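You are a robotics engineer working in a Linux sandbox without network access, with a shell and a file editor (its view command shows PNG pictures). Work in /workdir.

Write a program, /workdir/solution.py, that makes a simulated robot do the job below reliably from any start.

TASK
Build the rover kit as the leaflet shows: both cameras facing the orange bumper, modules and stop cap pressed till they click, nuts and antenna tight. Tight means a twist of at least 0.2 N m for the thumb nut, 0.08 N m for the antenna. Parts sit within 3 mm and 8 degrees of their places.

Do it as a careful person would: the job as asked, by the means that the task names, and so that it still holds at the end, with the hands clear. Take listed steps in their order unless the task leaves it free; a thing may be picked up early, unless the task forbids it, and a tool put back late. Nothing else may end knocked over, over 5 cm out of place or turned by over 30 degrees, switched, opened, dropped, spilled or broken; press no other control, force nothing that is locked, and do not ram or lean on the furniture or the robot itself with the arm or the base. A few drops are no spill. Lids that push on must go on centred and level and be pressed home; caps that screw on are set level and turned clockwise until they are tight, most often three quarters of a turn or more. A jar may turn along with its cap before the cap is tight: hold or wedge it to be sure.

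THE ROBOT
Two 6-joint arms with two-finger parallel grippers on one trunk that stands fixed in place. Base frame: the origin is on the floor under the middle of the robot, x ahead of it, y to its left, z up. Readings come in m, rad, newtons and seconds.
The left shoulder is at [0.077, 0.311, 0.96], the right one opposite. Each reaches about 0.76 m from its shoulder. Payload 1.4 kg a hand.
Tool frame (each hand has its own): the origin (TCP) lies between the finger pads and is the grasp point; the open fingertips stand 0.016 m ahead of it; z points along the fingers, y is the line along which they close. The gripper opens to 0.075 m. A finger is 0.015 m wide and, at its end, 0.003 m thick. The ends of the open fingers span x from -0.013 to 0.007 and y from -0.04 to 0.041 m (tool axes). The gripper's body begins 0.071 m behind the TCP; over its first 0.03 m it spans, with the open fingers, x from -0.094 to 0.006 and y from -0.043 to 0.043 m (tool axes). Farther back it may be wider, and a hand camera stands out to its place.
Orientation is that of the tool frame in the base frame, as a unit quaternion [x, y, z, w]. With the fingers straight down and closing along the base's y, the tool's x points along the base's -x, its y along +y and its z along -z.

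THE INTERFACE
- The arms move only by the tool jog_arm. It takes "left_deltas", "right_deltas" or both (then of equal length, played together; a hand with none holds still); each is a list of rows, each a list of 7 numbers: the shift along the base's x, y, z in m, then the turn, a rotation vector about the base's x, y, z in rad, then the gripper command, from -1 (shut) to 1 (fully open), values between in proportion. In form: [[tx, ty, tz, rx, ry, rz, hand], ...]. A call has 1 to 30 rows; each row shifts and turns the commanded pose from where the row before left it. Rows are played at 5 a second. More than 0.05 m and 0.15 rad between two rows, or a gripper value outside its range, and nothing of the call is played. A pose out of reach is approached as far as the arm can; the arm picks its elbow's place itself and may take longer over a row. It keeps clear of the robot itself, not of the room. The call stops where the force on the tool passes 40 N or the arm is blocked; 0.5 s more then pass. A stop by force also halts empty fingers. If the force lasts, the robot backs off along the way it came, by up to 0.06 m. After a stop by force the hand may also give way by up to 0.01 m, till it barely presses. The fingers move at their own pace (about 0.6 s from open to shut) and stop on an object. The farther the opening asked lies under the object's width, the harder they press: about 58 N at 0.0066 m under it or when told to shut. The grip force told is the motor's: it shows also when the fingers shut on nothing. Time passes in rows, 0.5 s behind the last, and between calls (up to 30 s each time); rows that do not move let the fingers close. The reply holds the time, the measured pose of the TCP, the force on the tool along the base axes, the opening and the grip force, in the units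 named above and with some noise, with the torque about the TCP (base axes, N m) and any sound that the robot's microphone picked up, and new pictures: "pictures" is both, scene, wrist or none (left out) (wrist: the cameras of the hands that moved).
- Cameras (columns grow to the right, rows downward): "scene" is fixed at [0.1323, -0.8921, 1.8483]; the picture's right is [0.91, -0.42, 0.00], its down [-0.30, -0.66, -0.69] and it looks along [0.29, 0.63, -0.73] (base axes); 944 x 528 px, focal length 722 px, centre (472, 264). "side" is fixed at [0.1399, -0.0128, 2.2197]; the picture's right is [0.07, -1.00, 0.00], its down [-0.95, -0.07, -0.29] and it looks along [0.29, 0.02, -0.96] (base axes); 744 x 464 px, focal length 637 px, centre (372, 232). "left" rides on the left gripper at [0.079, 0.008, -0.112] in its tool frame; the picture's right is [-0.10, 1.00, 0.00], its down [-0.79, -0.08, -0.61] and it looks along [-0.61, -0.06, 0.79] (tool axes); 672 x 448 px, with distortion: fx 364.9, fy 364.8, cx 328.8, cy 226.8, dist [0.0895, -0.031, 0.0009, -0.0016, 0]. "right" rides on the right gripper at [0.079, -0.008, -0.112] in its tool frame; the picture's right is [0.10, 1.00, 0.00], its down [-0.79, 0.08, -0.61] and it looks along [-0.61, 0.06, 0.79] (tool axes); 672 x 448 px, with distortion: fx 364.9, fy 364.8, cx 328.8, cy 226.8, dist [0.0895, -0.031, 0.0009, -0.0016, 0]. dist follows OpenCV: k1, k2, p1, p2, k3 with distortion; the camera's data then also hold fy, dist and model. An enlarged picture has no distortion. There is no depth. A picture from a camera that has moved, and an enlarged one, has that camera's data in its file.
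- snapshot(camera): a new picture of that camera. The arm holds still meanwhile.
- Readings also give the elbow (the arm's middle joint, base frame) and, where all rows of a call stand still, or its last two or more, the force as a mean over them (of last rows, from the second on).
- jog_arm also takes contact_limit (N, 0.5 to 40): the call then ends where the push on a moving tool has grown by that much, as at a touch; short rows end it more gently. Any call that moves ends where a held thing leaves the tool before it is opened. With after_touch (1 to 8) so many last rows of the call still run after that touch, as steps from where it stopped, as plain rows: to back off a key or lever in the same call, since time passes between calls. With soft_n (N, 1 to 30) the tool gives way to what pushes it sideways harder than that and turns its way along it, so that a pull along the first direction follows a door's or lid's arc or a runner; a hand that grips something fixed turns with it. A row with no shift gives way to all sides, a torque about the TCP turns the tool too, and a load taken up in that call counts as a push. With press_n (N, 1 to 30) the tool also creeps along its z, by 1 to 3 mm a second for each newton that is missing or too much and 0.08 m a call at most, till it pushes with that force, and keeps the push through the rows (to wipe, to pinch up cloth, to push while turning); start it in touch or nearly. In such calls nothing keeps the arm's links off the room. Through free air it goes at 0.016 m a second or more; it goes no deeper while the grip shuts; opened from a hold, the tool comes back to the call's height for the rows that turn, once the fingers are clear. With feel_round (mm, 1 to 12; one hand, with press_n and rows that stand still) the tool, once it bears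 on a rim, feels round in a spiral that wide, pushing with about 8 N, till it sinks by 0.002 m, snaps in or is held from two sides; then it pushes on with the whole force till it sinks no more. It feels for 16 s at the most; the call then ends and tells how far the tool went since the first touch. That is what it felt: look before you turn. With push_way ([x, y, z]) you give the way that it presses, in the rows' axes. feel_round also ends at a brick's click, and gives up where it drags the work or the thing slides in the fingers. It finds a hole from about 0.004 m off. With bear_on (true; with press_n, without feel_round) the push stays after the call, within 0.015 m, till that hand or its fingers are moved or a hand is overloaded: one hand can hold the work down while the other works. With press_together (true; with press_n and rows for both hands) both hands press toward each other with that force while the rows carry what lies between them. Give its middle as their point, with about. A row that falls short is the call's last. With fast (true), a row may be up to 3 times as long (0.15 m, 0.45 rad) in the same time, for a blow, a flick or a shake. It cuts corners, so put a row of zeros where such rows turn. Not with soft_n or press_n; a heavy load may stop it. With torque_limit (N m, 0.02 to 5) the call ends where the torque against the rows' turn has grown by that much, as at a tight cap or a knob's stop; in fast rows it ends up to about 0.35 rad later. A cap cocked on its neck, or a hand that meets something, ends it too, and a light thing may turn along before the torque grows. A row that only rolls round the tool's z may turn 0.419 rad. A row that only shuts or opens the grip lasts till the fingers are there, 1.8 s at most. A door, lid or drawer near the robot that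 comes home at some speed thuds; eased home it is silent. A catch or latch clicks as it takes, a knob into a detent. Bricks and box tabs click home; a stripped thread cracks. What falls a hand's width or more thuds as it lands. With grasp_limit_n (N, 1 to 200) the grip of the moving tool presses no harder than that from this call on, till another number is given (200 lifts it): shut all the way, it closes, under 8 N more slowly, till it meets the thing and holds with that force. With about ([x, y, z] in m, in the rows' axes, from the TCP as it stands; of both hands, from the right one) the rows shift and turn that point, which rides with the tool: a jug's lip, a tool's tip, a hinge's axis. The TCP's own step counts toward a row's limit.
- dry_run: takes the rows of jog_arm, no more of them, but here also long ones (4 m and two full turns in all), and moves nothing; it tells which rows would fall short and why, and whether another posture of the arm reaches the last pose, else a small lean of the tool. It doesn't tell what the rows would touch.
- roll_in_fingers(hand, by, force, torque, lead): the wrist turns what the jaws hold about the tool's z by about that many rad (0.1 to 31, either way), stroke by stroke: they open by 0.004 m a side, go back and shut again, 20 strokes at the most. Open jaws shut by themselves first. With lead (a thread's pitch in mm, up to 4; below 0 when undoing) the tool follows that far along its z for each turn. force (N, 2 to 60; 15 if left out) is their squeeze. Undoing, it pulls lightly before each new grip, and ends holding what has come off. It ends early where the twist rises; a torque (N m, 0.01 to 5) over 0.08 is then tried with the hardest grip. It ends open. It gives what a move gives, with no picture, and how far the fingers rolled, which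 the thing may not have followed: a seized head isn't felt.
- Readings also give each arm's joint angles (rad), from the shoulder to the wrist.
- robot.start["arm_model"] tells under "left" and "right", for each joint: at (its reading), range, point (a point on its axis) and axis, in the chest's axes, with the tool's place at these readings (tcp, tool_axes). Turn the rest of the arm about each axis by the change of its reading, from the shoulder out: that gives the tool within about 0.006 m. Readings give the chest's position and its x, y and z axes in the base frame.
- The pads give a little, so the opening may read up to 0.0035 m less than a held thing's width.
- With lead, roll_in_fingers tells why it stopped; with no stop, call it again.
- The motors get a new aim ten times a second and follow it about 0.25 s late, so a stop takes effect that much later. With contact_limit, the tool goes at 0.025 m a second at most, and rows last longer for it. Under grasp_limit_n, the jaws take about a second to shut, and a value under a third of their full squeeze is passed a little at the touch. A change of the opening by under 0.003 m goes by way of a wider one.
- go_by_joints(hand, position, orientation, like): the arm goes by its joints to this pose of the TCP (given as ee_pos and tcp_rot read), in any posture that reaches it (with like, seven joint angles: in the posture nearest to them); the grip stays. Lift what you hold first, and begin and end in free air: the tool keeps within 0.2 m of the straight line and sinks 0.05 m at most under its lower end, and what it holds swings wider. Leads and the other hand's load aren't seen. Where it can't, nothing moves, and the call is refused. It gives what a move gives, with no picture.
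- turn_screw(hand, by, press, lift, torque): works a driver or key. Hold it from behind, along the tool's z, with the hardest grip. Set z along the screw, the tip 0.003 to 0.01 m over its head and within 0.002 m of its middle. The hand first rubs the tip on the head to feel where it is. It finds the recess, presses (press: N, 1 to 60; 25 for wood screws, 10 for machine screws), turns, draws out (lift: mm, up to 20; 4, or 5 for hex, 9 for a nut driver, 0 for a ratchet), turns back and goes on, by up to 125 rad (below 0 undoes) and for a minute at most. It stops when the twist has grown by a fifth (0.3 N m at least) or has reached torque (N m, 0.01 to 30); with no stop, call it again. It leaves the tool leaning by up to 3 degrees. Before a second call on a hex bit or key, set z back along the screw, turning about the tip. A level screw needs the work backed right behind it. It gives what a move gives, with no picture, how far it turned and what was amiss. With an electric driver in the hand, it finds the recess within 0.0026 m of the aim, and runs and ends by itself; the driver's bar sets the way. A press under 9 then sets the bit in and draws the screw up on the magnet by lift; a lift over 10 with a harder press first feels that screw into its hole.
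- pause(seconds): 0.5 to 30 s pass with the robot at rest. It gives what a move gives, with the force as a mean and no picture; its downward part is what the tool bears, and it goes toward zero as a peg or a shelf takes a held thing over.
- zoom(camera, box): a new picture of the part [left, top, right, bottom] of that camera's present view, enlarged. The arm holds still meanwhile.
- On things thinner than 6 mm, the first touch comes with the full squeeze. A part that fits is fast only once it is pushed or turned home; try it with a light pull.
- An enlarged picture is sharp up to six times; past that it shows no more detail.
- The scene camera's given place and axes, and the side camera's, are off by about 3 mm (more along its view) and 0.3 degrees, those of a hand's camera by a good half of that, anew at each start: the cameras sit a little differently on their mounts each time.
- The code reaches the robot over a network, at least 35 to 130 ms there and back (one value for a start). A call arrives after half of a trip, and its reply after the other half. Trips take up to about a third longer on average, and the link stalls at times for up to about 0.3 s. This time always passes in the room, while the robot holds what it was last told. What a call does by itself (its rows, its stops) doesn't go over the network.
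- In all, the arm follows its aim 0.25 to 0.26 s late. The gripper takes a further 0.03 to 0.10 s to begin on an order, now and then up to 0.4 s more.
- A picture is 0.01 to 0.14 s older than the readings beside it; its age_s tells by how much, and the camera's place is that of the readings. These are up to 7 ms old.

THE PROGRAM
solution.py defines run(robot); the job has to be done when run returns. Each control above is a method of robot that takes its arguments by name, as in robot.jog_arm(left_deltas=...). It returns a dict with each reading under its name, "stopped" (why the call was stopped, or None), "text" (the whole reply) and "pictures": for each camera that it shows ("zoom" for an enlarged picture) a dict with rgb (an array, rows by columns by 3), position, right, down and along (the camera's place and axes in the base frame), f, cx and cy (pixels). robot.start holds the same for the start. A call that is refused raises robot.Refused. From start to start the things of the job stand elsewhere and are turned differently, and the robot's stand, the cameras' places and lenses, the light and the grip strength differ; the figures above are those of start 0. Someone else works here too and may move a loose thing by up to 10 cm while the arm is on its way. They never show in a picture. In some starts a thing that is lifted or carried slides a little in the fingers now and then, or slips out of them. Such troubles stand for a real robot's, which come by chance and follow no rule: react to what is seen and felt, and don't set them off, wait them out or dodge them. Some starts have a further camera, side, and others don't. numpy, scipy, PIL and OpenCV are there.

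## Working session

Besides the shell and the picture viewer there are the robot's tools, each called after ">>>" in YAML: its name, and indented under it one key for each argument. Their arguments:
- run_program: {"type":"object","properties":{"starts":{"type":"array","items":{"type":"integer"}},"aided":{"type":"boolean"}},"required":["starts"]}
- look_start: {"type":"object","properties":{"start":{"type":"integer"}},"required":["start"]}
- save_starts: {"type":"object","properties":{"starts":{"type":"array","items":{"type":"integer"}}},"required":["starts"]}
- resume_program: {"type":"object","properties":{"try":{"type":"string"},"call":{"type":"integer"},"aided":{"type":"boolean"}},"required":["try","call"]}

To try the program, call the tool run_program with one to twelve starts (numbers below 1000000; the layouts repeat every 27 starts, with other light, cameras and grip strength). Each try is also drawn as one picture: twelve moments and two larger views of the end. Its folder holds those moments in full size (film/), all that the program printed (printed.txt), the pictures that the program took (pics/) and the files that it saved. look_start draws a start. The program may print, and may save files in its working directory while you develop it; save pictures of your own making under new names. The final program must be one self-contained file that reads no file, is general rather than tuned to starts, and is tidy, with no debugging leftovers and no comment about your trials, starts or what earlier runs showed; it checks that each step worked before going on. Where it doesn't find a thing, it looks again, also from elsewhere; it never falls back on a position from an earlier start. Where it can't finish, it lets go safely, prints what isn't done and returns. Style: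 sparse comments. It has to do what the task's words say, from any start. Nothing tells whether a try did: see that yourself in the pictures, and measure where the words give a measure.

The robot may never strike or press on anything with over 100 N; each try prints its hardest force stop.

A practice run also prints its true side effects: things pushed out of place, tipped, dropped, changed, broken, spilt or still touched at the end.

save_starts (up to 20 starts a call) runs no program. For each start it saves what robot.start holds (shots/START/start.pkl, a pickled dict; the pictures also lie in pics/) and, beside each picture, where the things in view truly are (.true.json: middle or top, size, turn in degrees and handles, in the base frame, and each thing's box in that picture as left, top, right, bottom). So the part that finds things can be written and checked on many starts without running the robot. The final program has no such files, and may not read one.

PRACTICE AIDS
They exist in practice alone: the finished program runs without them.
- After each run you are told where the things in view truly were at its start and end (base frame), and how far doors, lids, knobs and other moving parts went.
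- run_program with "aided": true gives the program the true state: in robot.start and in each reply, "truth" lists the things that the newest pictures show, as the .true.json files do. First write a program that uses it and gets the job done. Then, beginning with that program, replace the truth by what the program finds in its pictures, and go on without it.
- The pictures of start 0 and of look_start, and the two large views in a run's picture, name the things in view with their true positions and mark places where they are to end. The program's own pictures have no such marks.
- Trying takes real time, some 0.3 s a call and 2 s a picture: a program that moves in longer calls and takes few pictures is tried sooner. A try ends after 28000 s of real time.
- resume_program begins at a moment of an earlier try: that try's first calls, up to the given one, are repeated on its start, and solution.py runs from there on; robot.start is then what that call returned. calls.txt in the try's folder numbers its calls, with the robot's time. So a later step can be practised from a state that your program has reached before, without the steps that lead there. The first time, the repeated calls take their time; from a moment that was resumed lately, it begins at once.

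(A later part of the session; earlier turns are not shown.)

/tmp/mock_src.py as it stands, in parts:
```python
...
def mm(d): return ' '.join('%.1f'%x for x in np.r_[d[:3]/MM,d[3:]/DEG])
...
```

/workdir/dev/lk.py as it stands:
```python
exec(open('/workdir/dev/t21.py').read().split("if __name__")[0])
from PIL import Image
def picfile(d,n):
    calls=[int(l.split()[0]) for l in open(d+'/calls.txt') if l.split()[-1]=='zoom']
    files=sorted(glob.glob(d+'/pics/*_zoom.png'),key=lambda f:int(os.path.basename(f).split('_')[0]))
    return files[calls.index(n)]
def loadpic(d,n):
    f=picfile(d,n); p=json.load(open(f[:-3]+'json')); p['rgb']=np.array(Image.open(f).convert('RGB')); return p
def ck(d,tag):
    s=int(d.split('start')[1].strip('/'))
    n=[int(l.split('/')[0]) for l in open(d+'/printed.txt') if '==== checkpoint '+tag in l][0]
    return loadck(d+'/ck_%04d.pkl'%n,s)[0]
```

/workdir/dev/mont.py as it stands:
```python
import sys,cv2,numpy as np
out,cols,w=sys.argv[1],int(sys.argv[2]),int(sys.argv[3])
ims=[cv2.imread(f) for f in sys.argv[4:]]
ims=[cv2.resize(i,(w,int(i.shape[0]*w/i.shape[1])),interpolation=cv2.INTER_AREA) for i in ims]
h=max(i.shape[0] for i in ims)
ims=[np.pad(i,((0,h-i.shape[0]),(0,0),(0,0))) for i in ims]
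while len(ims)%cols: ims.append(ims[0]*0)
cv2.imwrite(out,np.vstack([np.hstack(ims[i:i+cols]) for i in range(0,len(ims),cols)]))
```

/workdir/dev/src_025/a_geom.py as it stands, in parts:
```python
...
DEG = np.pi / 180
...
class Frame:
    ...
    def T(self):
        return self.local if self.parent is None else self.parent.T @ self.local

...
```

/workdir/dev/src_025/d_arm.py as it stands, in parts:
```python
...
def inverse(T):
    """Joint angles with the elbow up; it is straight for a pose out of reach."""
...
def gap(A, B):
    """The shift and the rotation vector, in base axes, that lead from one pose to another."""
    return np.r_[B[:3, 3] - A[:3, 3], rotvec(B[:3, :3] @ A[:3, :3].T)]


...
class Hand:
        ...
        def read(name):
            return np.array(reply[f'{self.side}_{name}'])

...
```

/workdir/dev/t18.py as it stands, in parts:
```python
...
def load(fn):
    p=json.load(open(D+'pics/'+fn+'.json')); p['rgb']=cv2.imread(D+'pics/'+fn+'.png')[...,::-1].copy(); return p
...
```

```bash
cd /workdir; cut -c1-170 runs/025_start19/printed.txt | awk '/checkpoint 16 /{s=1} s' | head -40; grep -h "DRAG" -B1 runs/02[45]*/printed.txt | grep PLAN | awk '{print $3,$4}' | sed 's/ 0\..*//' | sort | uniq -c; for d in runs/02[45]*; do echo $d $(grep -c DRAG $d/printed.txt) $(grep "PART computer" $d/printed.txt | cut -d' ' -f4-) '|' $(grep "PART lidar" $d/printed.txt | cut -d' ' -f4-)  '|' $(grep "PART stereo" $d/printed.txt | cut -d' ' -f5-); done
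```

```text
638/1298 ==== checkpoint 16 nut
638/1298 PLAN nut 0.92 right tilt 48 head -13 0.2s
641/1302   track v[641] x4 all 0.46 nut 0.19/63 nut 0.34/35 | moved 0.0 0.0 0.0 0.0 0.0 0.0
the nut is not where it was
641/1302 > RECOVER
643/1314 > REVIEW
648/1315   track v[648] x4 all 0.74 nut 0.67/54 | moved -38.4 37.4 16.8 -4.9 -2.1 -0.4
648/1315   spot nut None True
648/1315 PLAN nut 0.94 right tilt 50 head 41 0.3s
651/1326   track v[651] x4 all 0.62 base 0.56/112 nut 0.34/65 | moved 0.0 0.0 0.0 0.0 0.0 0.0
the nut is not where it was
651/1326 > RECOVER
652/1335 > REVIEW
657/1336   track v[657] x2 all 0.76 nut 0.73/54 | moved 0.4 2.7 -3.8 0.3 1.7 -0.1
657/1336   spot nut None True
657/1336 PLAN nut 0.95 right tilt 49 head 41 0.2s
660/1347   track v[660] x4 all 0.64 base 0.64/76 nut 0.34/65 | moved 0.0 0.0 0.0 0.0 0.0 0.0
the nut is not where it was
660/1347 > RECOVER
661/1355 > REVIEW
666/1356   track v[666] x1 all 0.74 nut 0.72/54 | moved 0.0 0.3 -0.6 0.1 0.3 -0.0
666/1356   spot nut None True
666/1356 PLAN nut 0.95 right tilt 48 head 41 0.2s
669/1367   track v[669] x4 all 0.66 base 0.62/92 nut 0.30/52 | moved 0.0 0.0 0.0 0.0 0.0 0.0
the nut is not where it was
669/1367 > RECOVER
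670/1376 > REVIEW
675/1377   track v[675] x1 all 0.74 nut 0.71/54 | moved 0.1 0.3 -0.6 0.1 0.2 -0.0
675/1377   spot nut None True
675/1377 PLAN nut 0.95 right tilt 48 head 41 0.1s
678/1386   track v[678] x4 all 0.62 base 0.63/40 nut 0.18/62 | moved 0.0 0.0 0.0 0.0 0.0 0.0
the nut is not where it was
678/1386 > RECOVER
679/1394 > REVIEW
684/1396   track v[684] x1 all 0.74 nut 0.72/54 | moved 0.0 0.3 -0.5 0.2 0.3 -0.0
684/1396   spot nut None True
684/1396 PLAN nut 0.95 right tilt 48 head 41 0.2s
687/1406   track v[687] x4 all 0.67 base 0.67/46 nut 0.42/66 | moved 0.0 0.0 0.0 0.0 0.0 0.0
the nut is not where it was
687/1406 > RECOVER
     48 computer
     12 driver
runs/024_start27 3 606.0 434.1 740.0 -77.7 | 673.8 -345.5 740.0 -90.0 | 446.7 -229.8 740.0 -112.8
runs/024_start28 1 651.5 416.8 740.0 -97.3 | 659.2 -356.8 740.0 -90.0 | 440.1 -217.2 740.0 -95.8
runs/024_start29 6 675.3 440.5 740.0 -85.0 | 677.8 -341.5 740.0 -90.0 | 490.4 -244.1 740.0 -85.0
runs/024_start3 1 633.0 420.6 740.0 -74.6 | 742.1 -348.1 740.0 -90.0 | 443.6 -198.6 740.0 -85.0
runs/024_start31 1 704.0 428.3 740.0 -102.7 | 746.1 -367.1 740.0 -90.0 | 440.0 -263.9 740.0 -78.8
runs/024_start32 6 736.3 424.8 740.0 -111.9 | 654.8 -342.4 740.0 -90.0 | 446.1 -208.5 740.0 -100.7
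runs/024_start33 1 687.5 423.0 740.0 -117.3 | 654.5 -356.6 740.0 -90.0 | 444.4 -233.9 740.1 -90.0
runs/024_start35 1 625.3 429.1 740.0 -97.6 | 696.2 -345.1 740.0 -90.0 | 472.0 -175.8 740.0 -75.8
runs/024_start36 1 688.6 441.0 740.0 -85.2 | 658.5 -367.0 740.0 -90.0 | 472.4 -235.9 740.1 -81.6
runs/024_start37 1 658.8 434.5 740.0 -86.1 | 783.5 -353.1 740.0 -90.0 | 463.8 -251.2 740.1 -61.6
runs/024_start39 1 617.9 434.1 740.0 -99.9 | 788.0 -366.3 740.0 -90.0 | 438.8 -252.9 740.1 -96.1
runs/024_start41 2 619.7 431.2 740.0 -88.2 | 702.8 -363.3 740.0 -90.0 | 450.5 -249.9 740.0 -64.2
runs/025_start17 3 614.9 430.2 740.0 -85.5 | 673.3 -355.8 740.0 -90.0 | 425.5 -265.8 740.0 -89.3
runs/025_start18 0 646.0 415.2 740.0 -72.1 | 800.7 -364.7 740.0 -90.0 | 443.0 -257.4 740.0 -68.6
runs/025_start19 1 640.2 438.5 740.0 -91.4 | 656.9 -351.5 740.0 -90.0 | 462.3 -219.2 740.0 -82.4
runs/025_start20 7 734.0 412.7 740.0 -88.0 | 801.6 -364.4 740.0 -90.0 | 464.2 -246.9 740.0 -97.5
runs/025_start21 3 629.4 436.2 740.0 -91.4 | 666.5 -368.9 740.0 -90.0 | 454.5 -189.8 740.0 87.8
runs/025_start22 1 681.1 433.4 740.0 -75.3 | 734.1 -359.9 740.0 -90.0 | 456.0 -209.4 740.0 -71.6
runs/025_start23 7 742.7 414.6 740.0 -88.2 | 657.6 -348.3 740.0 -90.0 | 469.3 -248.5 740.0 -100.8
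runs/025_start24 1 645.2 422.0 740.0 -92.1 | 655.3 -346.8 740.0 -90.0 | 452.2 -249.1 740.0 -80.2
runs/025_start25 3 720.3 434.4 740.0 -92.7 | 673.8 -335.3 740.0 -90.0 | 453.4 -229.0 740.0 -78.9
runs/025_start26 0 | |
runs/025_start56 1 674.0 436.1 740.0 -85.0 | 677.7 -346.7 740.0 -90.0 | 466.2 -253.2 740.0 -84.6
runs/025_start59 8 739.2 418.1 740.0 -112.2 | 655.1 -348.8 740.0 -90.0 | 447.0 -214.1 740.0 -101.0
```

```bash
cd /workdir; cat dev/t21.py | head -40; grep -n "offsets" runs/025_start*/printed.txt; cat > /tmp/a.py <<'E'
exec(open('/workdir/dev/lk.py').read())
L=pickle.load(open('runs/025_start19/log.pkl','rb'))
for i,l in enumerate(L):
    if l['held']=='stereo camera':
        print(i,l['side'],l['n'],'q0',l['q0']/DEG,'aimed',l['aimed']/DEG,'q',l['q']/DEG,'ord',inverse(l['order'])/DEG,'off',mm(l['offset']),l['ok'])
E
python3 /tmp/a.py
```

```text
exec(open('/workdir/dev/dv.py').read())
exec(open('/workdir/dev/tail.py').read())
import os
np.set_printoptions(precision=1,suppress=True,linewidth=200)
def loadck(fn,s):
    class R: start=pickle.load(open(f'/workdir/shots/{s}/start.pkl','rb'))
    return restore(Builder,R(),base64.b85encode(open(fn,'rb').read()).decode())[0],R.start
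if __name__=='__main__':
  for d in sys.argv[1:]:
    s=int(d.split('start')[1].strip('/')); f=sorted(glob.glob(d+'/ck_*.pkl'))
    if not f: continue
    rig,st=loadck(f[-1],s)
    for h in rig.hands:
        h.note(st); q=h.q; E=gap(h.origin@forward(q)[0],h.root.T@forward(q+sag(q)+h.flange.offsets)[0]); J=gap(forward(q)[0],forward(q+h.flange.offsets)[0])
        print(d[5:],h.side[0],'off',h.flange.offsets/DEG,'root',gap(h.origin,h.root.T)*np.r_[[1000]*3,[1/DEG]*3],'joints@start',J[:3]*1000,'total',E[:3]*1000)
runs/025_start17/printed.txt:32:36/39   offsets [ 0.2  0.4  0.1  0.8 -1.5 -2.6]
runs/025_start17/printed.txt:51:43/56   offsets [ 0.1  0.3 -0.3 -1.7 -2.1 -0.3]
runs/025_start18/printed.txt:32:30/29   offsets [ 0.1  0.1 -0.  -0.   0.2  2.2]
runs/025_start18/printed.txt:49:37/42   offsets [-0.  -0.2 -0.6 -3.4  0.2  1.8]
runs/025_start19/printed.txt:30:27/30   offsets [-0.1  0.3  0.2  2.8  1.3  1.9]
runs/025_start19/printed.txt:47:34/44   offsets [ 0.1  0.3  0.1  2.8 -0.7  2.8]
runs/025_start20/printed.txt:30:35/32   offsets [ 0.4  0.2 -0.2 -1.8 -0.2 -2. ]
runs/025_start20/printed.txt:47:43/47   offsets [-0.3  0.1 -0.2 -0.3  1.9  0.7]
runs/025_start21/printed.txt:30:26/28   offsets [ 0.3  0.3 -0.1 -1.3 -1.2 -0.1]
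runs/025_start21/printed.txt:47:33/38   offsets [-0.1  0.2  0.2  3.5  0.6 -0.4]
runs/025_start22/printed.txt:30:29/29   offsets [ 0.   0.3  0.1  2.9 -0.9 -0.1]
runs/025_start22/printed.txt:47:36/40   offsets [-0.1  0.3 -0.3 -2.4 -0.8 -0.1]
runs/025_start23/printed.txt:30:26/30   offsets [-0.3  0.3 -0.3  2.   1.1  0.7]
runs/025_start23/printed.txt:49:33/44   offsets [-0.3  0.2  0.   0.5  1.  -2. ]
runs/025_start24/printed.txt:26:46/49   offsets [ 0.2  0.3 -0.  -1.  -1.6  2. ]
runs/025_start24/printed.txt:45:56/69   offsets [ 0.1 -0.1 -0.2 -1.3 -1.4  0.4]
runs/025_start25/printed.txt:30:30/29   offsets [ 0.3  0.   0.  -0.5 -0.4 -1. ]
runs/025_start25/printed.txt:47:37/42   offsets [-0.5  0.4  0.1  0.6  0.5 -0.6]
runs/025_start26/printed.txt:30:31/28   offsets [-0.3  0.3  0.1  2.3  1.5 -0.1]
runs/025_start26/printed.txt:47:38/41   offsets [ 0.   0.2 -0.   1.8 -1.5  1.1]
runs/025_start56/printed.txt:32:29/29   offsets [ 0.4  0.3 -0.1  1.4 -2.8 -2. ]
runs/025_start56/printed.txt:51:36/46   offsets [-0.4  0.1  0.   2.   0.4  0. ]
runs/025_start59/printed.txt:32:32/34   offsets [0.1 0.2 0.1 1.  0.3 2.8]
runs/025_start59/printed.txt:51:39/51   offsets [ 0.2  0.2 -0.1  9.8  2.2 -1.2]
88 right 4 q0 [  3.6  43.9   8.2  38.4  44.7 -98.1] aimed [  3.6  40.3   7.   43.1  44.7 -98.1] q [  3.5  40.5   6.4  43.9  44.7 -98.4] ord [  4.2  37.5   8.9  41.6  45.2 -96.1] off 4.5 -5.0 -6.6 -0.2 0.2 0.8 True
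89 right 3 q0 [ 34.4  58.2 -43.7  31.7  23.1 -26.2] aimed [ 35.3  71.9 -69.9  49.4  20.8 -27.4] q [ 35.3  69.9 -70.1  46.6  21.  -27.1] ord [ 36.3  70.2 -67.8  48.   19.6 -26.2] off 5.1 -5.5 -5.4 -0.0 0.0 0.8 True
90 right 2 q0 [ 35.2  69.8 -64.5  46.6  20.9 -27.2] aimed [ 36.5  63.5 -52.7  38.1  16.6 -29.7] q [ 36.5  64.7 -53.3  40.1  16.6 -29.7] ord [ 37.5  62.4 -52.4  38.   15.3 -28.6] off 6.5 -4.4 -1.0 0.4 -0.5 0.8 True
91 right 2 q0 [ 36.4  64.8 -53.7  38.8  16.7 -29.8] aimed [ 35.6  67.2 -59.8  42.8  19.1 -28.8] q [ 35.6  67.7 -60.6  43.1  19.2 -29. ] ord [ 36.4  66.3 -59.3  42.2  18.2 -27.3] off 4.9 -5.4 -4.7 0.0 0.1 0.8 True
92 right 1 q0 [ 35.5  67.6 -60.7  43.2  19.2 -29.1] aimed [ 35.   75.1 -76.   52.1  20.2 -26.6] q [ 35.   69.8 -66.3  45.3  20.4 -27.1] ord [ 35.7  71.3 -69.5  48.5  19.3 -25.1] off 5.0 -5.4 -4.9 0.0 0.1 0.8 True
93 right 2 q0 [ 35.   69.8 -66.3  45.3  20.4 -27.1] aimed [ 35.   75.1 -76.   52.1  20.2 -26.7] q [ 35.1  71.1 -66.8  46.6  20.5 -27.2] ord [ 35.2  70.9 -65.8  46.2  20.5 -27.2] off 5.6 -4.8 -3.5 0.2 -0.3 0.9 False
94 right 13 q0 [ 35.1  71.1 -66.8  46.6  20.5 -27.2] aimed [ 35.   73.6 -72.   49.6  20.2 -26.7] q [ 35.1  69.9 -62.5  45.1  20.6 -26.6] ord [ 35.2  70.1 -64.5  45.3  20.6 -26.6] off 0.0 0.0 0.0 0.0 0.0 0.0 False
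95 right 15 q0 [ 35.   69.2 -62.4  44.3  20.6 -26.7] aimed [ 37.2  62.9 -49.2  34.4  14.2 -29.1] q [ 37.2  61.9 -46.3  33.1  14.  -29.3] ord [ 37.1  63.8 -49.1  35.5  14.3 -29.3] off 0.0 0.0 0.0 0.0 0.0 0.0 True
96 right 3 q0 [ 37.1  61.8 -45.9  32.9  14.  -29.3] aimed [ 36.7  62.5 -47.2  33.9  14.8 -28.8] q [ 36.8  61.2 -44.6  31.9  15.1 -28.8] ord [ 36.6  63.5 -47.2  35.1  14.8 -28.6] off 0.0 0.0 0.0 0.0 0.0 0.0 True
```

```bash
cd /workdir; python3 dev/mont.py /tmp/m.jpg 2 800 runs/025_start19/v0641.jpg runs/025_start19/v0648.jpg runs/025_start19/v0651.jpg runs/025_start19/v0657.jpg; tail -c 1500 runs/025_start19/printed.txt | head -5; ls runs/025_start19 | grep -v "^v0\|^ck_" 
```

```text
                                                                                                                                                                                                                                                                                                                                                                                                                                                                                                                                                                                                                                                                                                                                                                                                                                                                                                                                                                                                                                                                                                                                                                                                                                                                                                                                                                                                                                                                                                                                                           
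calls.txt
end_left.jpg
end_right.jpg
end_scene.jpg
film
film.png
log.pkl
pics
printed.txt
solution.py
```

View /tmp/m.jpg

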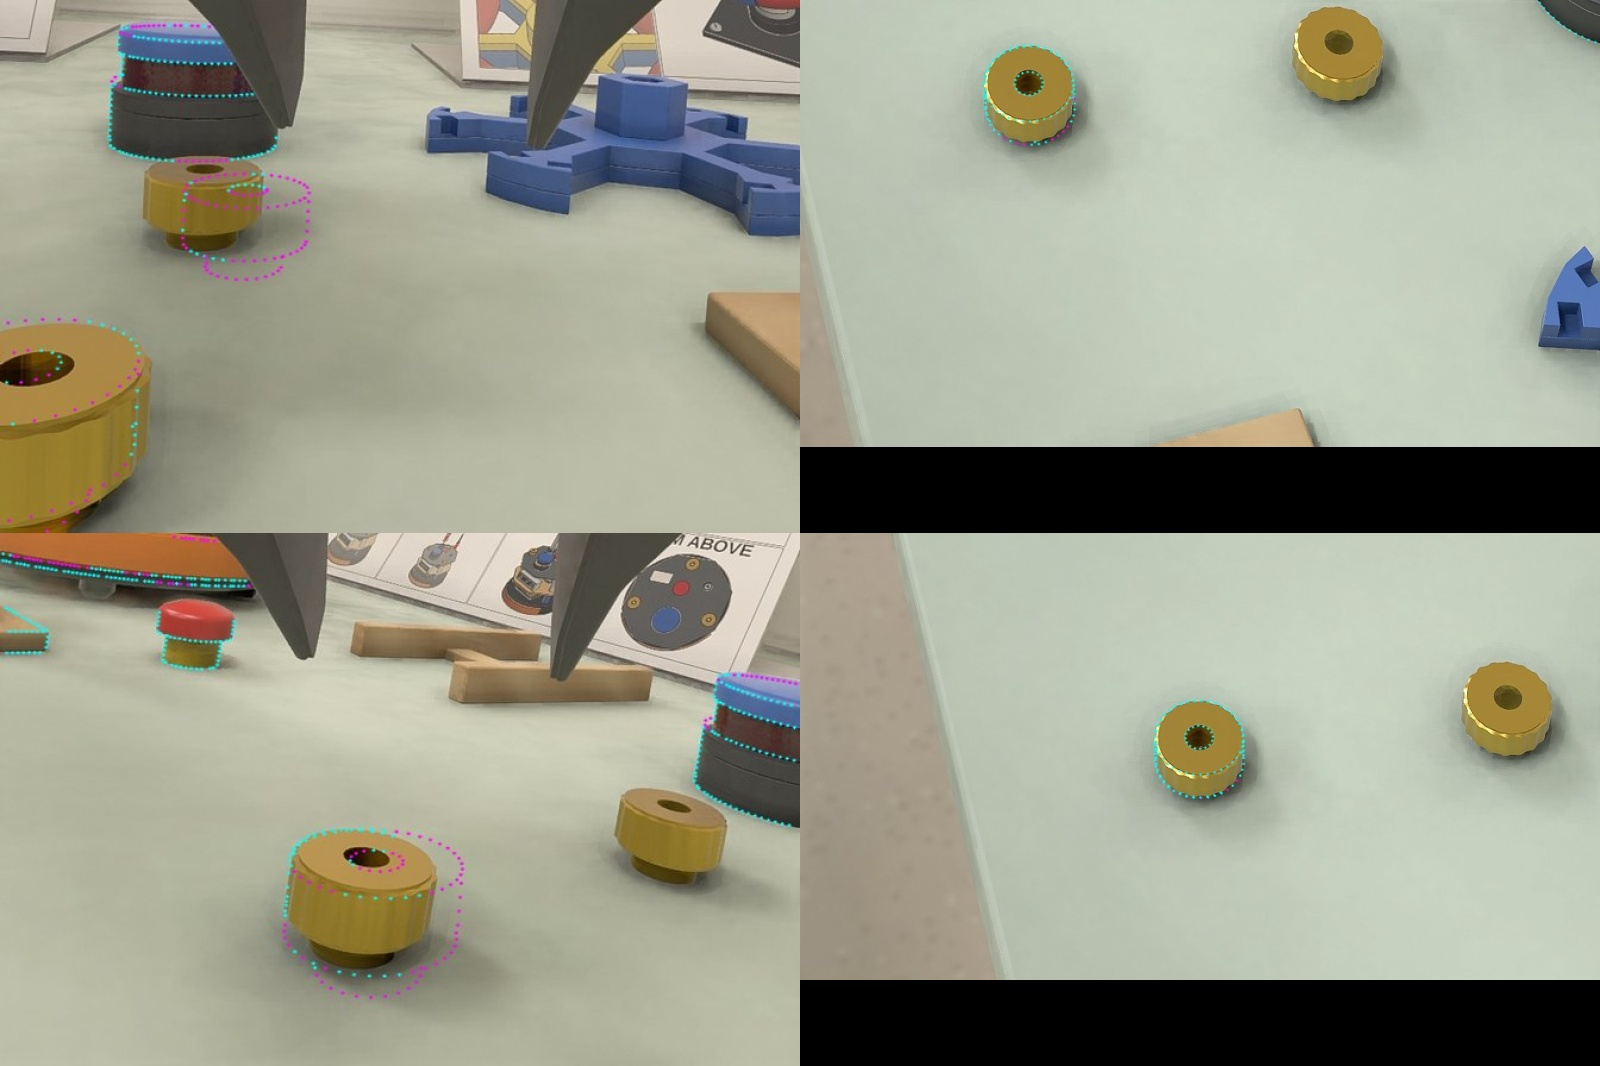

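```bash
cd /workdir; grep -E "PART nut|PART lidar|confirm nut" runs/025_start19/printed.txt; cut -c1-170 runs/025_start19/printed.txt | awk '/checkpoint 15 /{s=1} s' | head -12; cat > /tmp/a.py <<'E'
exec(open('/workdir/dev/lk.py').read())
for tag in ['1 ','8 ','9 ','14','15','16','end']:
    rig=ck('runs/025_start19',tag)
    print(tag,[np.round(b.T[:3,3]*1000,1) for b in rig.parts if b.name in('nut','lidar')],rig.right.flange.offsets/DEG, mm(gap(rig.right.origin,rig.right.root.T)))
import json
for t in json.load(open('shots/19/pics/000_scene.true.json')) if os.path.exists('shots/19/pics/000_scene.true.json') else []: print(t)
print(os.listdir('shots/19'),os.listdir('shots/19/pics'))
E
python3 /tmp/a.py | cut -c1-250; cat dev/dv.py; cat dev/mock.py
```

```text
18/8   confirm nut scene True at 528 -298 740 yaw -90 | v18:0.75/54
19/8   confirm nut scene True at 508 -401 740 yaw -90 | v19:0.73/54
20/8   confirm nut scene True at 473 -352 740 yaw -90 | v20:0.77/53
34/44 PART lidar 656.9 -351.5 740.0 -90.0
34/44 PART nut 526.1 -299.0 740.0 -90.0
34/44 PART nut 506.5 -402.3 740.0 -90.0
34/44 PART nut 470.7 -352.7 740.0 -90.0
498/917 ==== checkpoint 15 nut
498/917 PLAN nut 0.10 0.8s
498/917 > RELAY
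501/926   track v[501] x1 all 0.75 nut 0.77/65 | moved 0.4 -0.4 -0.0 0.0 0.0 0.0
502/928     r move n 3 err -1.0 0.2 -0.5 0.2 0.3 0.1 w 39.9 e 35
503/929     r move n 3 err -1.3 -0.1 0.4 0.2 0.3 -0.1 w 39.9 e 36
504/930     r grip w 24.5 49.9
505/932     r move n 4 err -0.3 -0.2 0.3 0.1 0.0 -0.1 w 24.5 e 35
505/932 > SET_DOWN
511/943   track v[510, 511] x1 all 0.77 base 0.77/55 nut 0.80/109 | moved -0.3 1.4 -1.7 -0.3 0.5 0.1 | off 2.2 -1.0 23.1 -0.6 0.2 -0.1
512/946     r move n 4 err -0.5 -0.1 -2.2 -0.4 0.1 -0.1 w 24.5 e -27
513/948     r move n 3 err -0.2 -0.5 0.7 0.2 -0.0 -0.0 push [ 0.  0. -1.] F [2.0, 3.1, -0.2] M [0.07, -0.07, -0.07] w 24.5 e -26
1  [array([ 656.9, -351.5,  740. ]), array([ 526.1, -299. ,  740. ]), array([ 506.5, -402.3,  740. ]), array([ 470.7, -352.7,  740. ])] [ 0.1  0.3  0.1  2.8 -0.7  2.8] 15.6 -1.7 2.8 -0.2 0.2 0.0
8  [array([ 656.8, -351.2,  740. ]), array([ 525.9, -298.7,  739.9]), array([ 506.4, -402. ,  739.9]), array([ 470.6, -352.6,  740. ])] [ 0.1  0.4 -0.2  4.  -0.8  2.7] 18.0 -0.8 -3.4 0.1 -0.6 0.0
9  [array([ 657.1, -351.3,  740. ]), array([ 526.2, -298.9,  739.9]), array([ 506.7, -402.1,  739.9]), array([ 470.9, -352.7,  740. ])] [ 0.1  0.4 -0.3  4.1 -0.8  2.6] 17.2 -0.0 -5.0 0.1 -0.7 0.0
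14 [array([ 656.6, -351. ,  740. ]), array([ 525.6, -298.6,  739.9]), array([ 506.2, -401.9,  739.9]), array([ 470.3, -352.5,  740. ])] [ 0.1  0.5 -0.3  4.  -0.8  2.6] 16.6 -0.5 -3.4 0.1 -0.7 0.0
15 [array([ 656.5, -351.1,  740. ]), array([ 525.5, -298.7,  739.9]), array([ 506.1, -402. ,  739.9]), array([ 470.3, -352.6,  740. ])] [ 0.2  0.6 -0.2  3.9 -0.8  2.7] 17.0 -0.7 -3.1 0.2 -0.8 0.0
16 [array([ 656.5, -351.1,  740. ]), array([647. , 110.4, 885.3]), array([ 506. , -402. ,  739.9]), array([ 470.2, -352.6,  740. ])] [ 0.2  0.7 -0.2  3.9 -0.8  2.7] 17.2 -0.6 -2.8 0.2 -0.8 0.0
end [array([ 656.7, -351.6,  740. ]), array([647. , 109.9, 885.3]), array([ 468.2, -360.8,  750.7]), array([ 470.4, -353.3,  740. ])] [ 0.2  0.7 -0.2  3.9 -0.8  2.7] 17.4 -1.3 -2.7 0.2 -0.8 0.0
time_s
things
['start.pkl', 'pics'] ['000_scene.png', '000_left.json', '000_left.png', '000_side.true.json', '000_scene.json', '000_scene.true.json', '000_right.true.json', '000_right.png', '000_left.true.json', '000_side.json', '000_right.json', '000_side.png']
import glob, pickle, json, sys, time
_src=''.join(open(f).read() for f in sorted(glob.glob('/workdir/src/[a-y]_*.py')))
exec(compile(_src,'src','exec'))
np.set_printoptions(precision=4,suppress=True,linewidth=170)
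def draw(view,edges=None,bodies=None,scene=None,k=1,gamma=1.0):
    im=cv2.resize((255*(view.rgb/255.)**gamma).astype(np.uint8),None,fx=k,fy=k,interpolation=cv2.INTER_CUBIC)
    if bodies is not None: edges=[Edges(view,b,scene or bodies) for b in bodies]
    for e in edges:
        if e.view is not view or not len(e): continue
        s=e.support() if hasattr(e,'found') else np.ones(len(e))
        for uv,w in zip(e.place(),s):
            cv2.circle(im,tuple(int(x) for x in ((uv+0.5)*k-0.5)*16),14,(0,255,255) if w>0.4 else (255,0,255),-1,cv2.LINE_AA,4)
    return im
def sheet(ims,cols,fn='/tmp/m.png'):
    h=max(i.shape[0] for i in ims);w=max(i.shape[1] for i in ims)
    ims=[np.pad(i,((0,h-i.shape[0]),(0,w-i.shape[1]),(0,0))) for i in ims]
    while len(ims)%cols: ims.append(ims[0]*0)
    cv2.imwrite(fn,np.vstack([np.hstack(ims[i:i+cols]) for i in range(0,len(ims),cols)])[...,::-1])
NAMES={'rover base':'base','rover battery':'battery','rover computer':'computer','camera mast':'mast','motor driver':'driver','thumb nut':'nut'}
def truth(s):
    seen={}
    for c in ['scene','side','left','right']:
        for t in json.load(open(f'/workdir/shots/{s}/pics/000_{c}.true.json'))['things']: seen[(t['name'],tuple(t['centre']))]=t
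    return [(NAMES.get(t['name'],t['name']),flat(t['centre'][0],t['centre'][1],t['foot_top_z'][0],t['yaw']*DEG)) for t in seen.values()]
def tcp(r,h): return pose(r[h+'_ee_pos'],Rotation.from_quat(r[h+'_tcp_rot']).as_matrix())
import sys,pickle,os,time
import numpy as np
src=open(os.environ.get('SRC','/workdir/solution.py')).read()
os.makedirs('/tmp/mock',exist_ok=True); os.chdir('/tmp/mock')
exec(compile(src,'/workdir/solution.py','exec'))
STOP={}
wrap_method(Worker,'pick',lambda self,hand,part,G,width:STOP.update({hand.side:width}))
import json
N=int(sys.argv[1]); SKIP=int(sys.argv[2]) if len(sys.argv)>2 else 0
def _track(self,cameras,part,*a,**k):
    for c in cameras: self.picture(c,part.T[:3,3],0.2)
    if part.name in THREADS and part.parent is not None and not self.holder(part) and DBG.get('screwing'): part.put(DBG['screwing'].T)
    return 0.8
Finder.track=_track
Finder.review=lambda self:0
wrap_method(Worker,'screw',lambda self,part,seat:DBG.update(screwing=seat),lambda *a:DBG.update(screwing=None))
def _sv(self):
    self.models=kit_models(); W=json.load(open('/workdir/dev/worlds.json'))[str(N)]
    if not any(n=='stop cap' for n,_ in W): W.append(('stop cap',flat(0.53,-0.21,BENCH)))
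    for n,T in W:
        p=self.add(n,np.array(T))
        for small,x in RACK if n=='rack' else []: self.add(small,flat(x*MM,0,8*MM),p)
        if 'deck' in n: self.add('bars',shifted(p.T,-0.016*UP))
    self.stand_aside()
Finder.survey=_sv
STIFFNESS=STIFFNESS*1e6; FRICTION=FRICTION*0
Worker.wiggle=lambda self,hand,goal,*a:self.move(hand,shifted(goal,-0.003*UP))
wrap_method(Worker,'press',lambda self,*a:setattr(self,'clicked',os.environ.get('TAP') is None))
_ck=checkpoint
def checkpoint(rig,tag):
    say('====',tag)
    if int(tag.split()[0])>=15 if tag[0].isdigit() else 0:
        os.makedirs(f'/tmp/mock/{N}',exist_ok=True); os.chdir(f'/tmp/mock/{N}'); _ck(rig,tag); os.rename('ck_%04d.pkl'%DBG['calls'],tag.split()[0]+'.pkl'); pickle.dump((rig.robot.robot.T,rig.robot.robot.w),open(tag.split()[0]+'.rob','wb'))
wrap_method(Worker,'lean_on',lambda self,hand,G,force:force==2 and setattr(self,'clicked',True))
DBG['quiet']=True
_enter=Worker.enter
def _en(self,hand,part,seat,entry):
    if part.name==os.environ.get('FAILAT'): raise Failed('test')
    return _enter(self,hand,part,seat,entry)
Worker.enter=_en
class Mock:
    class Refused(Exception): pass
    def __init__(s,n):
        s.start=pickle.load(open(f'/workdir/shots/{n}/start.pkl','rb')); s.t=0; s.calls=0; s.pics=0
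        s.T={h:pose(s.start[h+'_ee_pos'],Rotation.from_quat(s.start[h+'_tcp_rot']).as_matrix()) for h in('left','right')}
        s.mount={h:inv(s.T[h])@camera_pose(s.start['pictures'][h]) for h in s.T}; s.w={h:0.075 for h in s.T}
    def reply(s):
        r=dict(stopped=None,time=round(s.t,1),text='',pictures={}); s.calls+=1
        for h,T in s.T.items():
            g=1 if h=='left' else -1
            q=inverse(shifted(T,-np.array([0.06,0.3*g,0.96]))); m=min((q-LOWEST).min(),(HIGHEST-q).min())
            if m<0: print('OUT OF REACH',h,q,m)
            q=q*(-g,1,1,1,g,-g)+(0,0,np.pi/2,0,np.pi/2,0)
            r.update({h+'_ee_pos':list(T[:3,3]),h+'_tcp_rot':list(Rotation.from_matrix(T[:3,:3]).as_quat()),h+'_joint angles':list(np.insert(q,2,0)),h+'_grip_width':s.w[h],h+'_contact_force':[0,0,0],h+'_moment':[0,0,0],h+'_finger_force':0})
        return r
    def jog_arm(s,**k):
        if k.get('press_n'): return dict(s.reply(),text='heard: snap')
        if k.get('torque_limit') and 'grasp_limit_n' not in k: return dict(s.reply(),stopped='torque')
        for h in s.T:
            rows=k.get(h+'_deltas',[]); assert len(rows)<=30
            for r in rows:
                assert np.linalg.norm(r[:3])<=0.05 and np.linalg.norm(r[3:6])<=0.15
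                s.T[h]=pose(s.T[h][:3,3]+r[:3],turn(r[3:6])@s.T[h][:3,:3]); s.w[h]=max((r[6]+1)/2*0.075,STOP.get(h,0.008) if r[6]<-0.99 else 0)
        s.t+=0.5+0.2*max(len(k.get(h+'_deltas',[])) for h in s.T)
        r=s.reply()
        
        return r
    def pause(s,seconds): s.t+=seconds; return s.reply()
    def zoom(s,camera,box):
        p=dict(s.start['pictures'][camera]); s.pics+=1
        H,W=p['rgb'].shape[:2]; assert 0<=box[0]<box[2]<=W and 0<=box[1]<box[3]<=H,box
        if camera in s.T:
            C=s.T[camera]@s.mount[camera]; p.update(position=C[:3,3],right=C[:3,0],down=C[:3,1],along=C[:3,2])
        k=W/(box[2]-box[0]); p.update(f=p['f']*k,cx=(p['cx']-box[0])*k,cy=(p['cy']-box[1])*k,rgb=p['rgb']*0+128); p.pop('dist',0)
        return dict(pictures={'zoom':p},stopped=None,text='')
if __name__=='__main__':
    STOP_AT=None; m=Mock(N)
    if SKIP: CK=base64.b85encode(open(f'/tmp/mock/{N}/{SKIP}.pkl','rb').read()).decode(); m.T,m.w=pickle.load(open(f'/tmp/mock/{N}/{SKIP}.rob','rb'))
    t=time.time(); run(m); print('sim',m.t,'calls',m.calls,'pics',m.pics,'cpu',time.time()-t)
```

```bash
cd /workdir; cut -c1-170 runs/025_start18/printed.txt | awk '/checkpoint 3 /{s=1} s' | head -70;  grep -h ELBOW runs/02[45]*/printed.txt | awk '$3<-54 {print $3,$4,$5}' | sort -n | tr '\n' ';'
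```

```text
87/118 ==== checkpoint 3 battery
87/118 PLAN battery 1.00 left tilt 44 head -6 0.1s
91/132   track v[91] x1 all 0.73 base 0.67/99 batte 0.69/120 | moved 0.8 -0.0 0.0 -0.0 0.0 -0.0
92/133     l move n 3 err -1.1 -0.7 -1.1 0.0 0.1 0.1 w 74.9 e 27
93/134     l move n 3 err -0.2 -0.7 0.0 0.0 0.0 0.1 w 74.9 e 27
94/136     l grip w 69.5 51.1
95/137     l move n 4 err 0.3 -0.6 -0.8 -0.1 -0.0 -0.2 w 69.5 e 26
97/143    >> jog_arm [] stopped in row 9 (left hand): the held thing left the tool; the commanded pose is now the measured one
the battery slipped out
98/145 > RECOVER
100/154 > REVIEW
107/155   confirm battery scene True at 540 216 740 yaw -115 | v105:0.59/119 v106:0.29/131 v107:0.32/116
108/155   track v[108] x2 all 0.76 base 0.74/601 batte 0.74/121 | moved -0.0 2.9 -1.8 -1.0 2.8 0.7
108/155   spot battery None True
108/155 PLAN battery 1.00 left tilt 42 head -24 0.1s
111/166   track v[111] x4 all 0.68 base 0.65/186 batte 0.65/120 | moved 0.2 -2.7 2.1 0.0 -0.7 -1.0
112/169     l move n 2 err -1.1 -0.5 -0.4 -0.1 -0.0 0.2 w 74.8 e 21
113/170     l move n 3 err 0.1 -0.3 0.1 0.2 -0.2 -0.2 w 74.8 e 21
114/171     l grip w 69.4 50.9
115/173     l move n 4 err -0.7 0.2 0.6 0.0 0.1 0.0 w 69.4 e 20
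117/182    >> jog_arm [] stopped in row 11 (left hand): the held thing left the tool; the commanded pose is now the measured one
the battery slipped out
118/183 > RECOVER
120/192 > REVIEW
126/193   confirm battery scene False at 553 59 830 yaw -113 | v125:0.29/99 v126:0.39/75
127/193   track v[127] x4 all 0.70 base 0.74/804 batte 0.29/170 | moved 0.0 0.0 0.0 0.0 0.0 0.0 | off -7.6 6.0 40.3 -0.5 -1.0 0.1
128/193   track v[128] x4 all 0.70 base 0.71/895 batte 0.41/149 | moved 0.0 0.0 0.0 0.0 0.0 0.0 | off -0.0 0.0 2.0 0.0 0.0 0.0
129/193   track v[129] x4 all 0.69 base 0.73/601 batte 0.02/117 | moved 0.0 0.0 0.0 0.0 0.0 0.0
129/193   spot battery None False
132/209   track v[132] x4 all 0.69 base 0.77/409 top d 0.33/61 batte 0.49/108 | moved -4.3 6.6 -30.4 0.8 -6.5 2.1 | off -12.8 12.3 9.9 0.3 -7.5 2.4
135/214   track v[135] x4 all 0.66 base 0.70/341 top d 0.32/41 batte 0.52/69 | moved -0.3 5.9 -10.3 -1.2 -2.3 0.2 | off 0.0 5.8 -8.2 -1.2 -2.3 0.3
138/219   track v[138] x4 all 0.44 base 0.72/52 batte 0.02/117 | moved 0.0 0.0 0.0 0.0 0.0 0.0
138/219   spot battery left False
138/219 > FIND
142/219   confirm battery scene False at 553 59 830 yaw -113 | v140:0.28/100 v141:0.08/110 v142:0.37/75
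148/226   confirm battery left False at 553 59 830 yaw -113 | v146:0.47/80 v147:0.17/40 v148:0.25/78
152/230   confirm battery left False at 553 59 830 yaw -113 | v152:0.42/76
158/235   confirm battery left False at 553 59 830 yaw -113 | v156:0.47/96 v157:0.04/74 v158:0.04/42
161/240   confirm battery right False at 553 59 830 yaw -113 | 
166/245   confirm battery left False at 553 59 830 yaw -113 | v165:0.43/103 v166:0.21/81
169/249   confirm battery right False at 553 59 830 yaw -113 | 
172/252   confirm battery left False at 553 59 830 yaw -113 | 
177/258   confirm battery right False at 553 59 830 yaw -113 | v176:0.28/70 v177:0.18/88
183/263   confirm battery left False at 553 59 830 yaw -113 | v181:0.50/95 v182:0.13/56 v183:0.20/126
191/275   confirm battery scene False at 553 59 830 yaw -113 | v190:0.28/101 v191:0.40/73
the battery is not to be seen
191/275 > RECOVER
191/275 > REVIEW
196/275   confirm battery scene False at 553 59 830 yaw -113 | v195:0.28/99 v196:0.41/73
197/275   track v[197] x4 all 0.70 base 0.74/804 batte 0.30/170 | moved 0.0 0.0 0.0 0.0 0.0 0.0 | off -7.6 6.0 40.3 -0.5 -1.0 0.1
198/275   track v[198] x4 all 0.70 base 0.71/895 batte 0.41/149 | moved 0.0 0.0 0.0 0.0 0.0 0.0 | off -0.0 0.0 2.0 0.0 0.0 0.0
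199/275   track v[199] x4 all 0.69 base 0.73/601 batte 0.02/117 | moved 0.0 0.0 0.0 0.0 0.0 0.0
199/275   spot battery None False
202/297   track v[202] x4 all 0.61 base 0.74/503 top d 0.33/63 batte 0.18/128 | moved 0.0 0.0 0.0 0.0 0.0 0.0 | off -7.6 6.0 40.3 -0.5 -1.0 0.1
205/303   track v[205] x4 all 0.62 base 0.68/391 top d 0.28/36 batte 0.34/69 | moved 0.0 0.0 0.0 0.0 0.0 0.0 | off -0.0 0.0 2.0 0.0 0.0 0.0
208/309   track v[208] x4 all 0.43 base 0.72/52 batte 0.02/123 | moved 0.0 0.0 0.0 0.0 0.0 0.0
208/309   spot battery left False
208/309 > FIND
212/309   confirm battery scene False at 553 59 830 yaw -113 | v210:0.30/103 v211:0.07/131 v212:0.38/75
218/318   confirm battery left False at 553 59 830 yaw -113 | v216:0.45/88 v217:0.17/39 v218:0.26/81
223/322   confirm battery left False at 553 59 830 yaw -113 | v222:0.42/75 v223:0.29/53
229/328   confirm battery left False at 553 59 830 yaw -113 | v227:0.48/96 v228:0.21/122 v229:0.02/40
232/334   confirm battery right False at 553 59 830 yaw -113 | 
237/338   confirm battery left False at 553 59 830 yaw -113 | v236:0.47/97 v237:0.11/84
240/343   confirm battery right False at 553 59 830 yaw -113 | 
243/346   confirm battery left False at 553 59 830 yaw -113 | 
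249/352   confirm battery right False at 553 59 830 yaw -113 | v247:0.24/84 v248:0.41/100 v249:0.26/29
255/357   confirm battery left False at 553 59 830 yaw -113 | v253:0.50/97 v254:0.13/90 v255:0.14/55
263/368   confirm battery scene False at 553 59 830 yaw -113 | v262:0.28/98 v263:0.40/74
the battery is not to be seen
-70 r move/align;-60 r release/mount;-59 r move/align;-58 r move/align;-58 r move/pick;-57 r move/align;-56 l move/align;-56 l move/rise;-56 l move/settle;-55 l screw/g;-55 r move/rise;
```

```bash
cd /workdir; python3 dev/mont.py /tmp/m.jpg 2 800 runs/025_start18/end_scene.jpg $(ls runs/025_start18/film/* | tail -2) $(ls runs/025_start18/v0*.jpg | tail -1); ls runs/025_start18/film
```

```text
00_0s.png
01_22s.png
02_59s.png
03_84s.png
04_112s.png
05_154s.png
06_213s.png
07_268s.png
08_337s.png
09_424s.png
10_554s.png
11_655s.png
```

```bash
cd /workdir; d=runs/025_start18; python3 dev/mont.py /tmp/m.jpg 2 800 $d/end_scene.jpg $d/v0125.jpg $d/v0146.jpg $d/v0181.jpg $d/v0105.jpg $d/v0111.jpg
```

```text
(no output)
```

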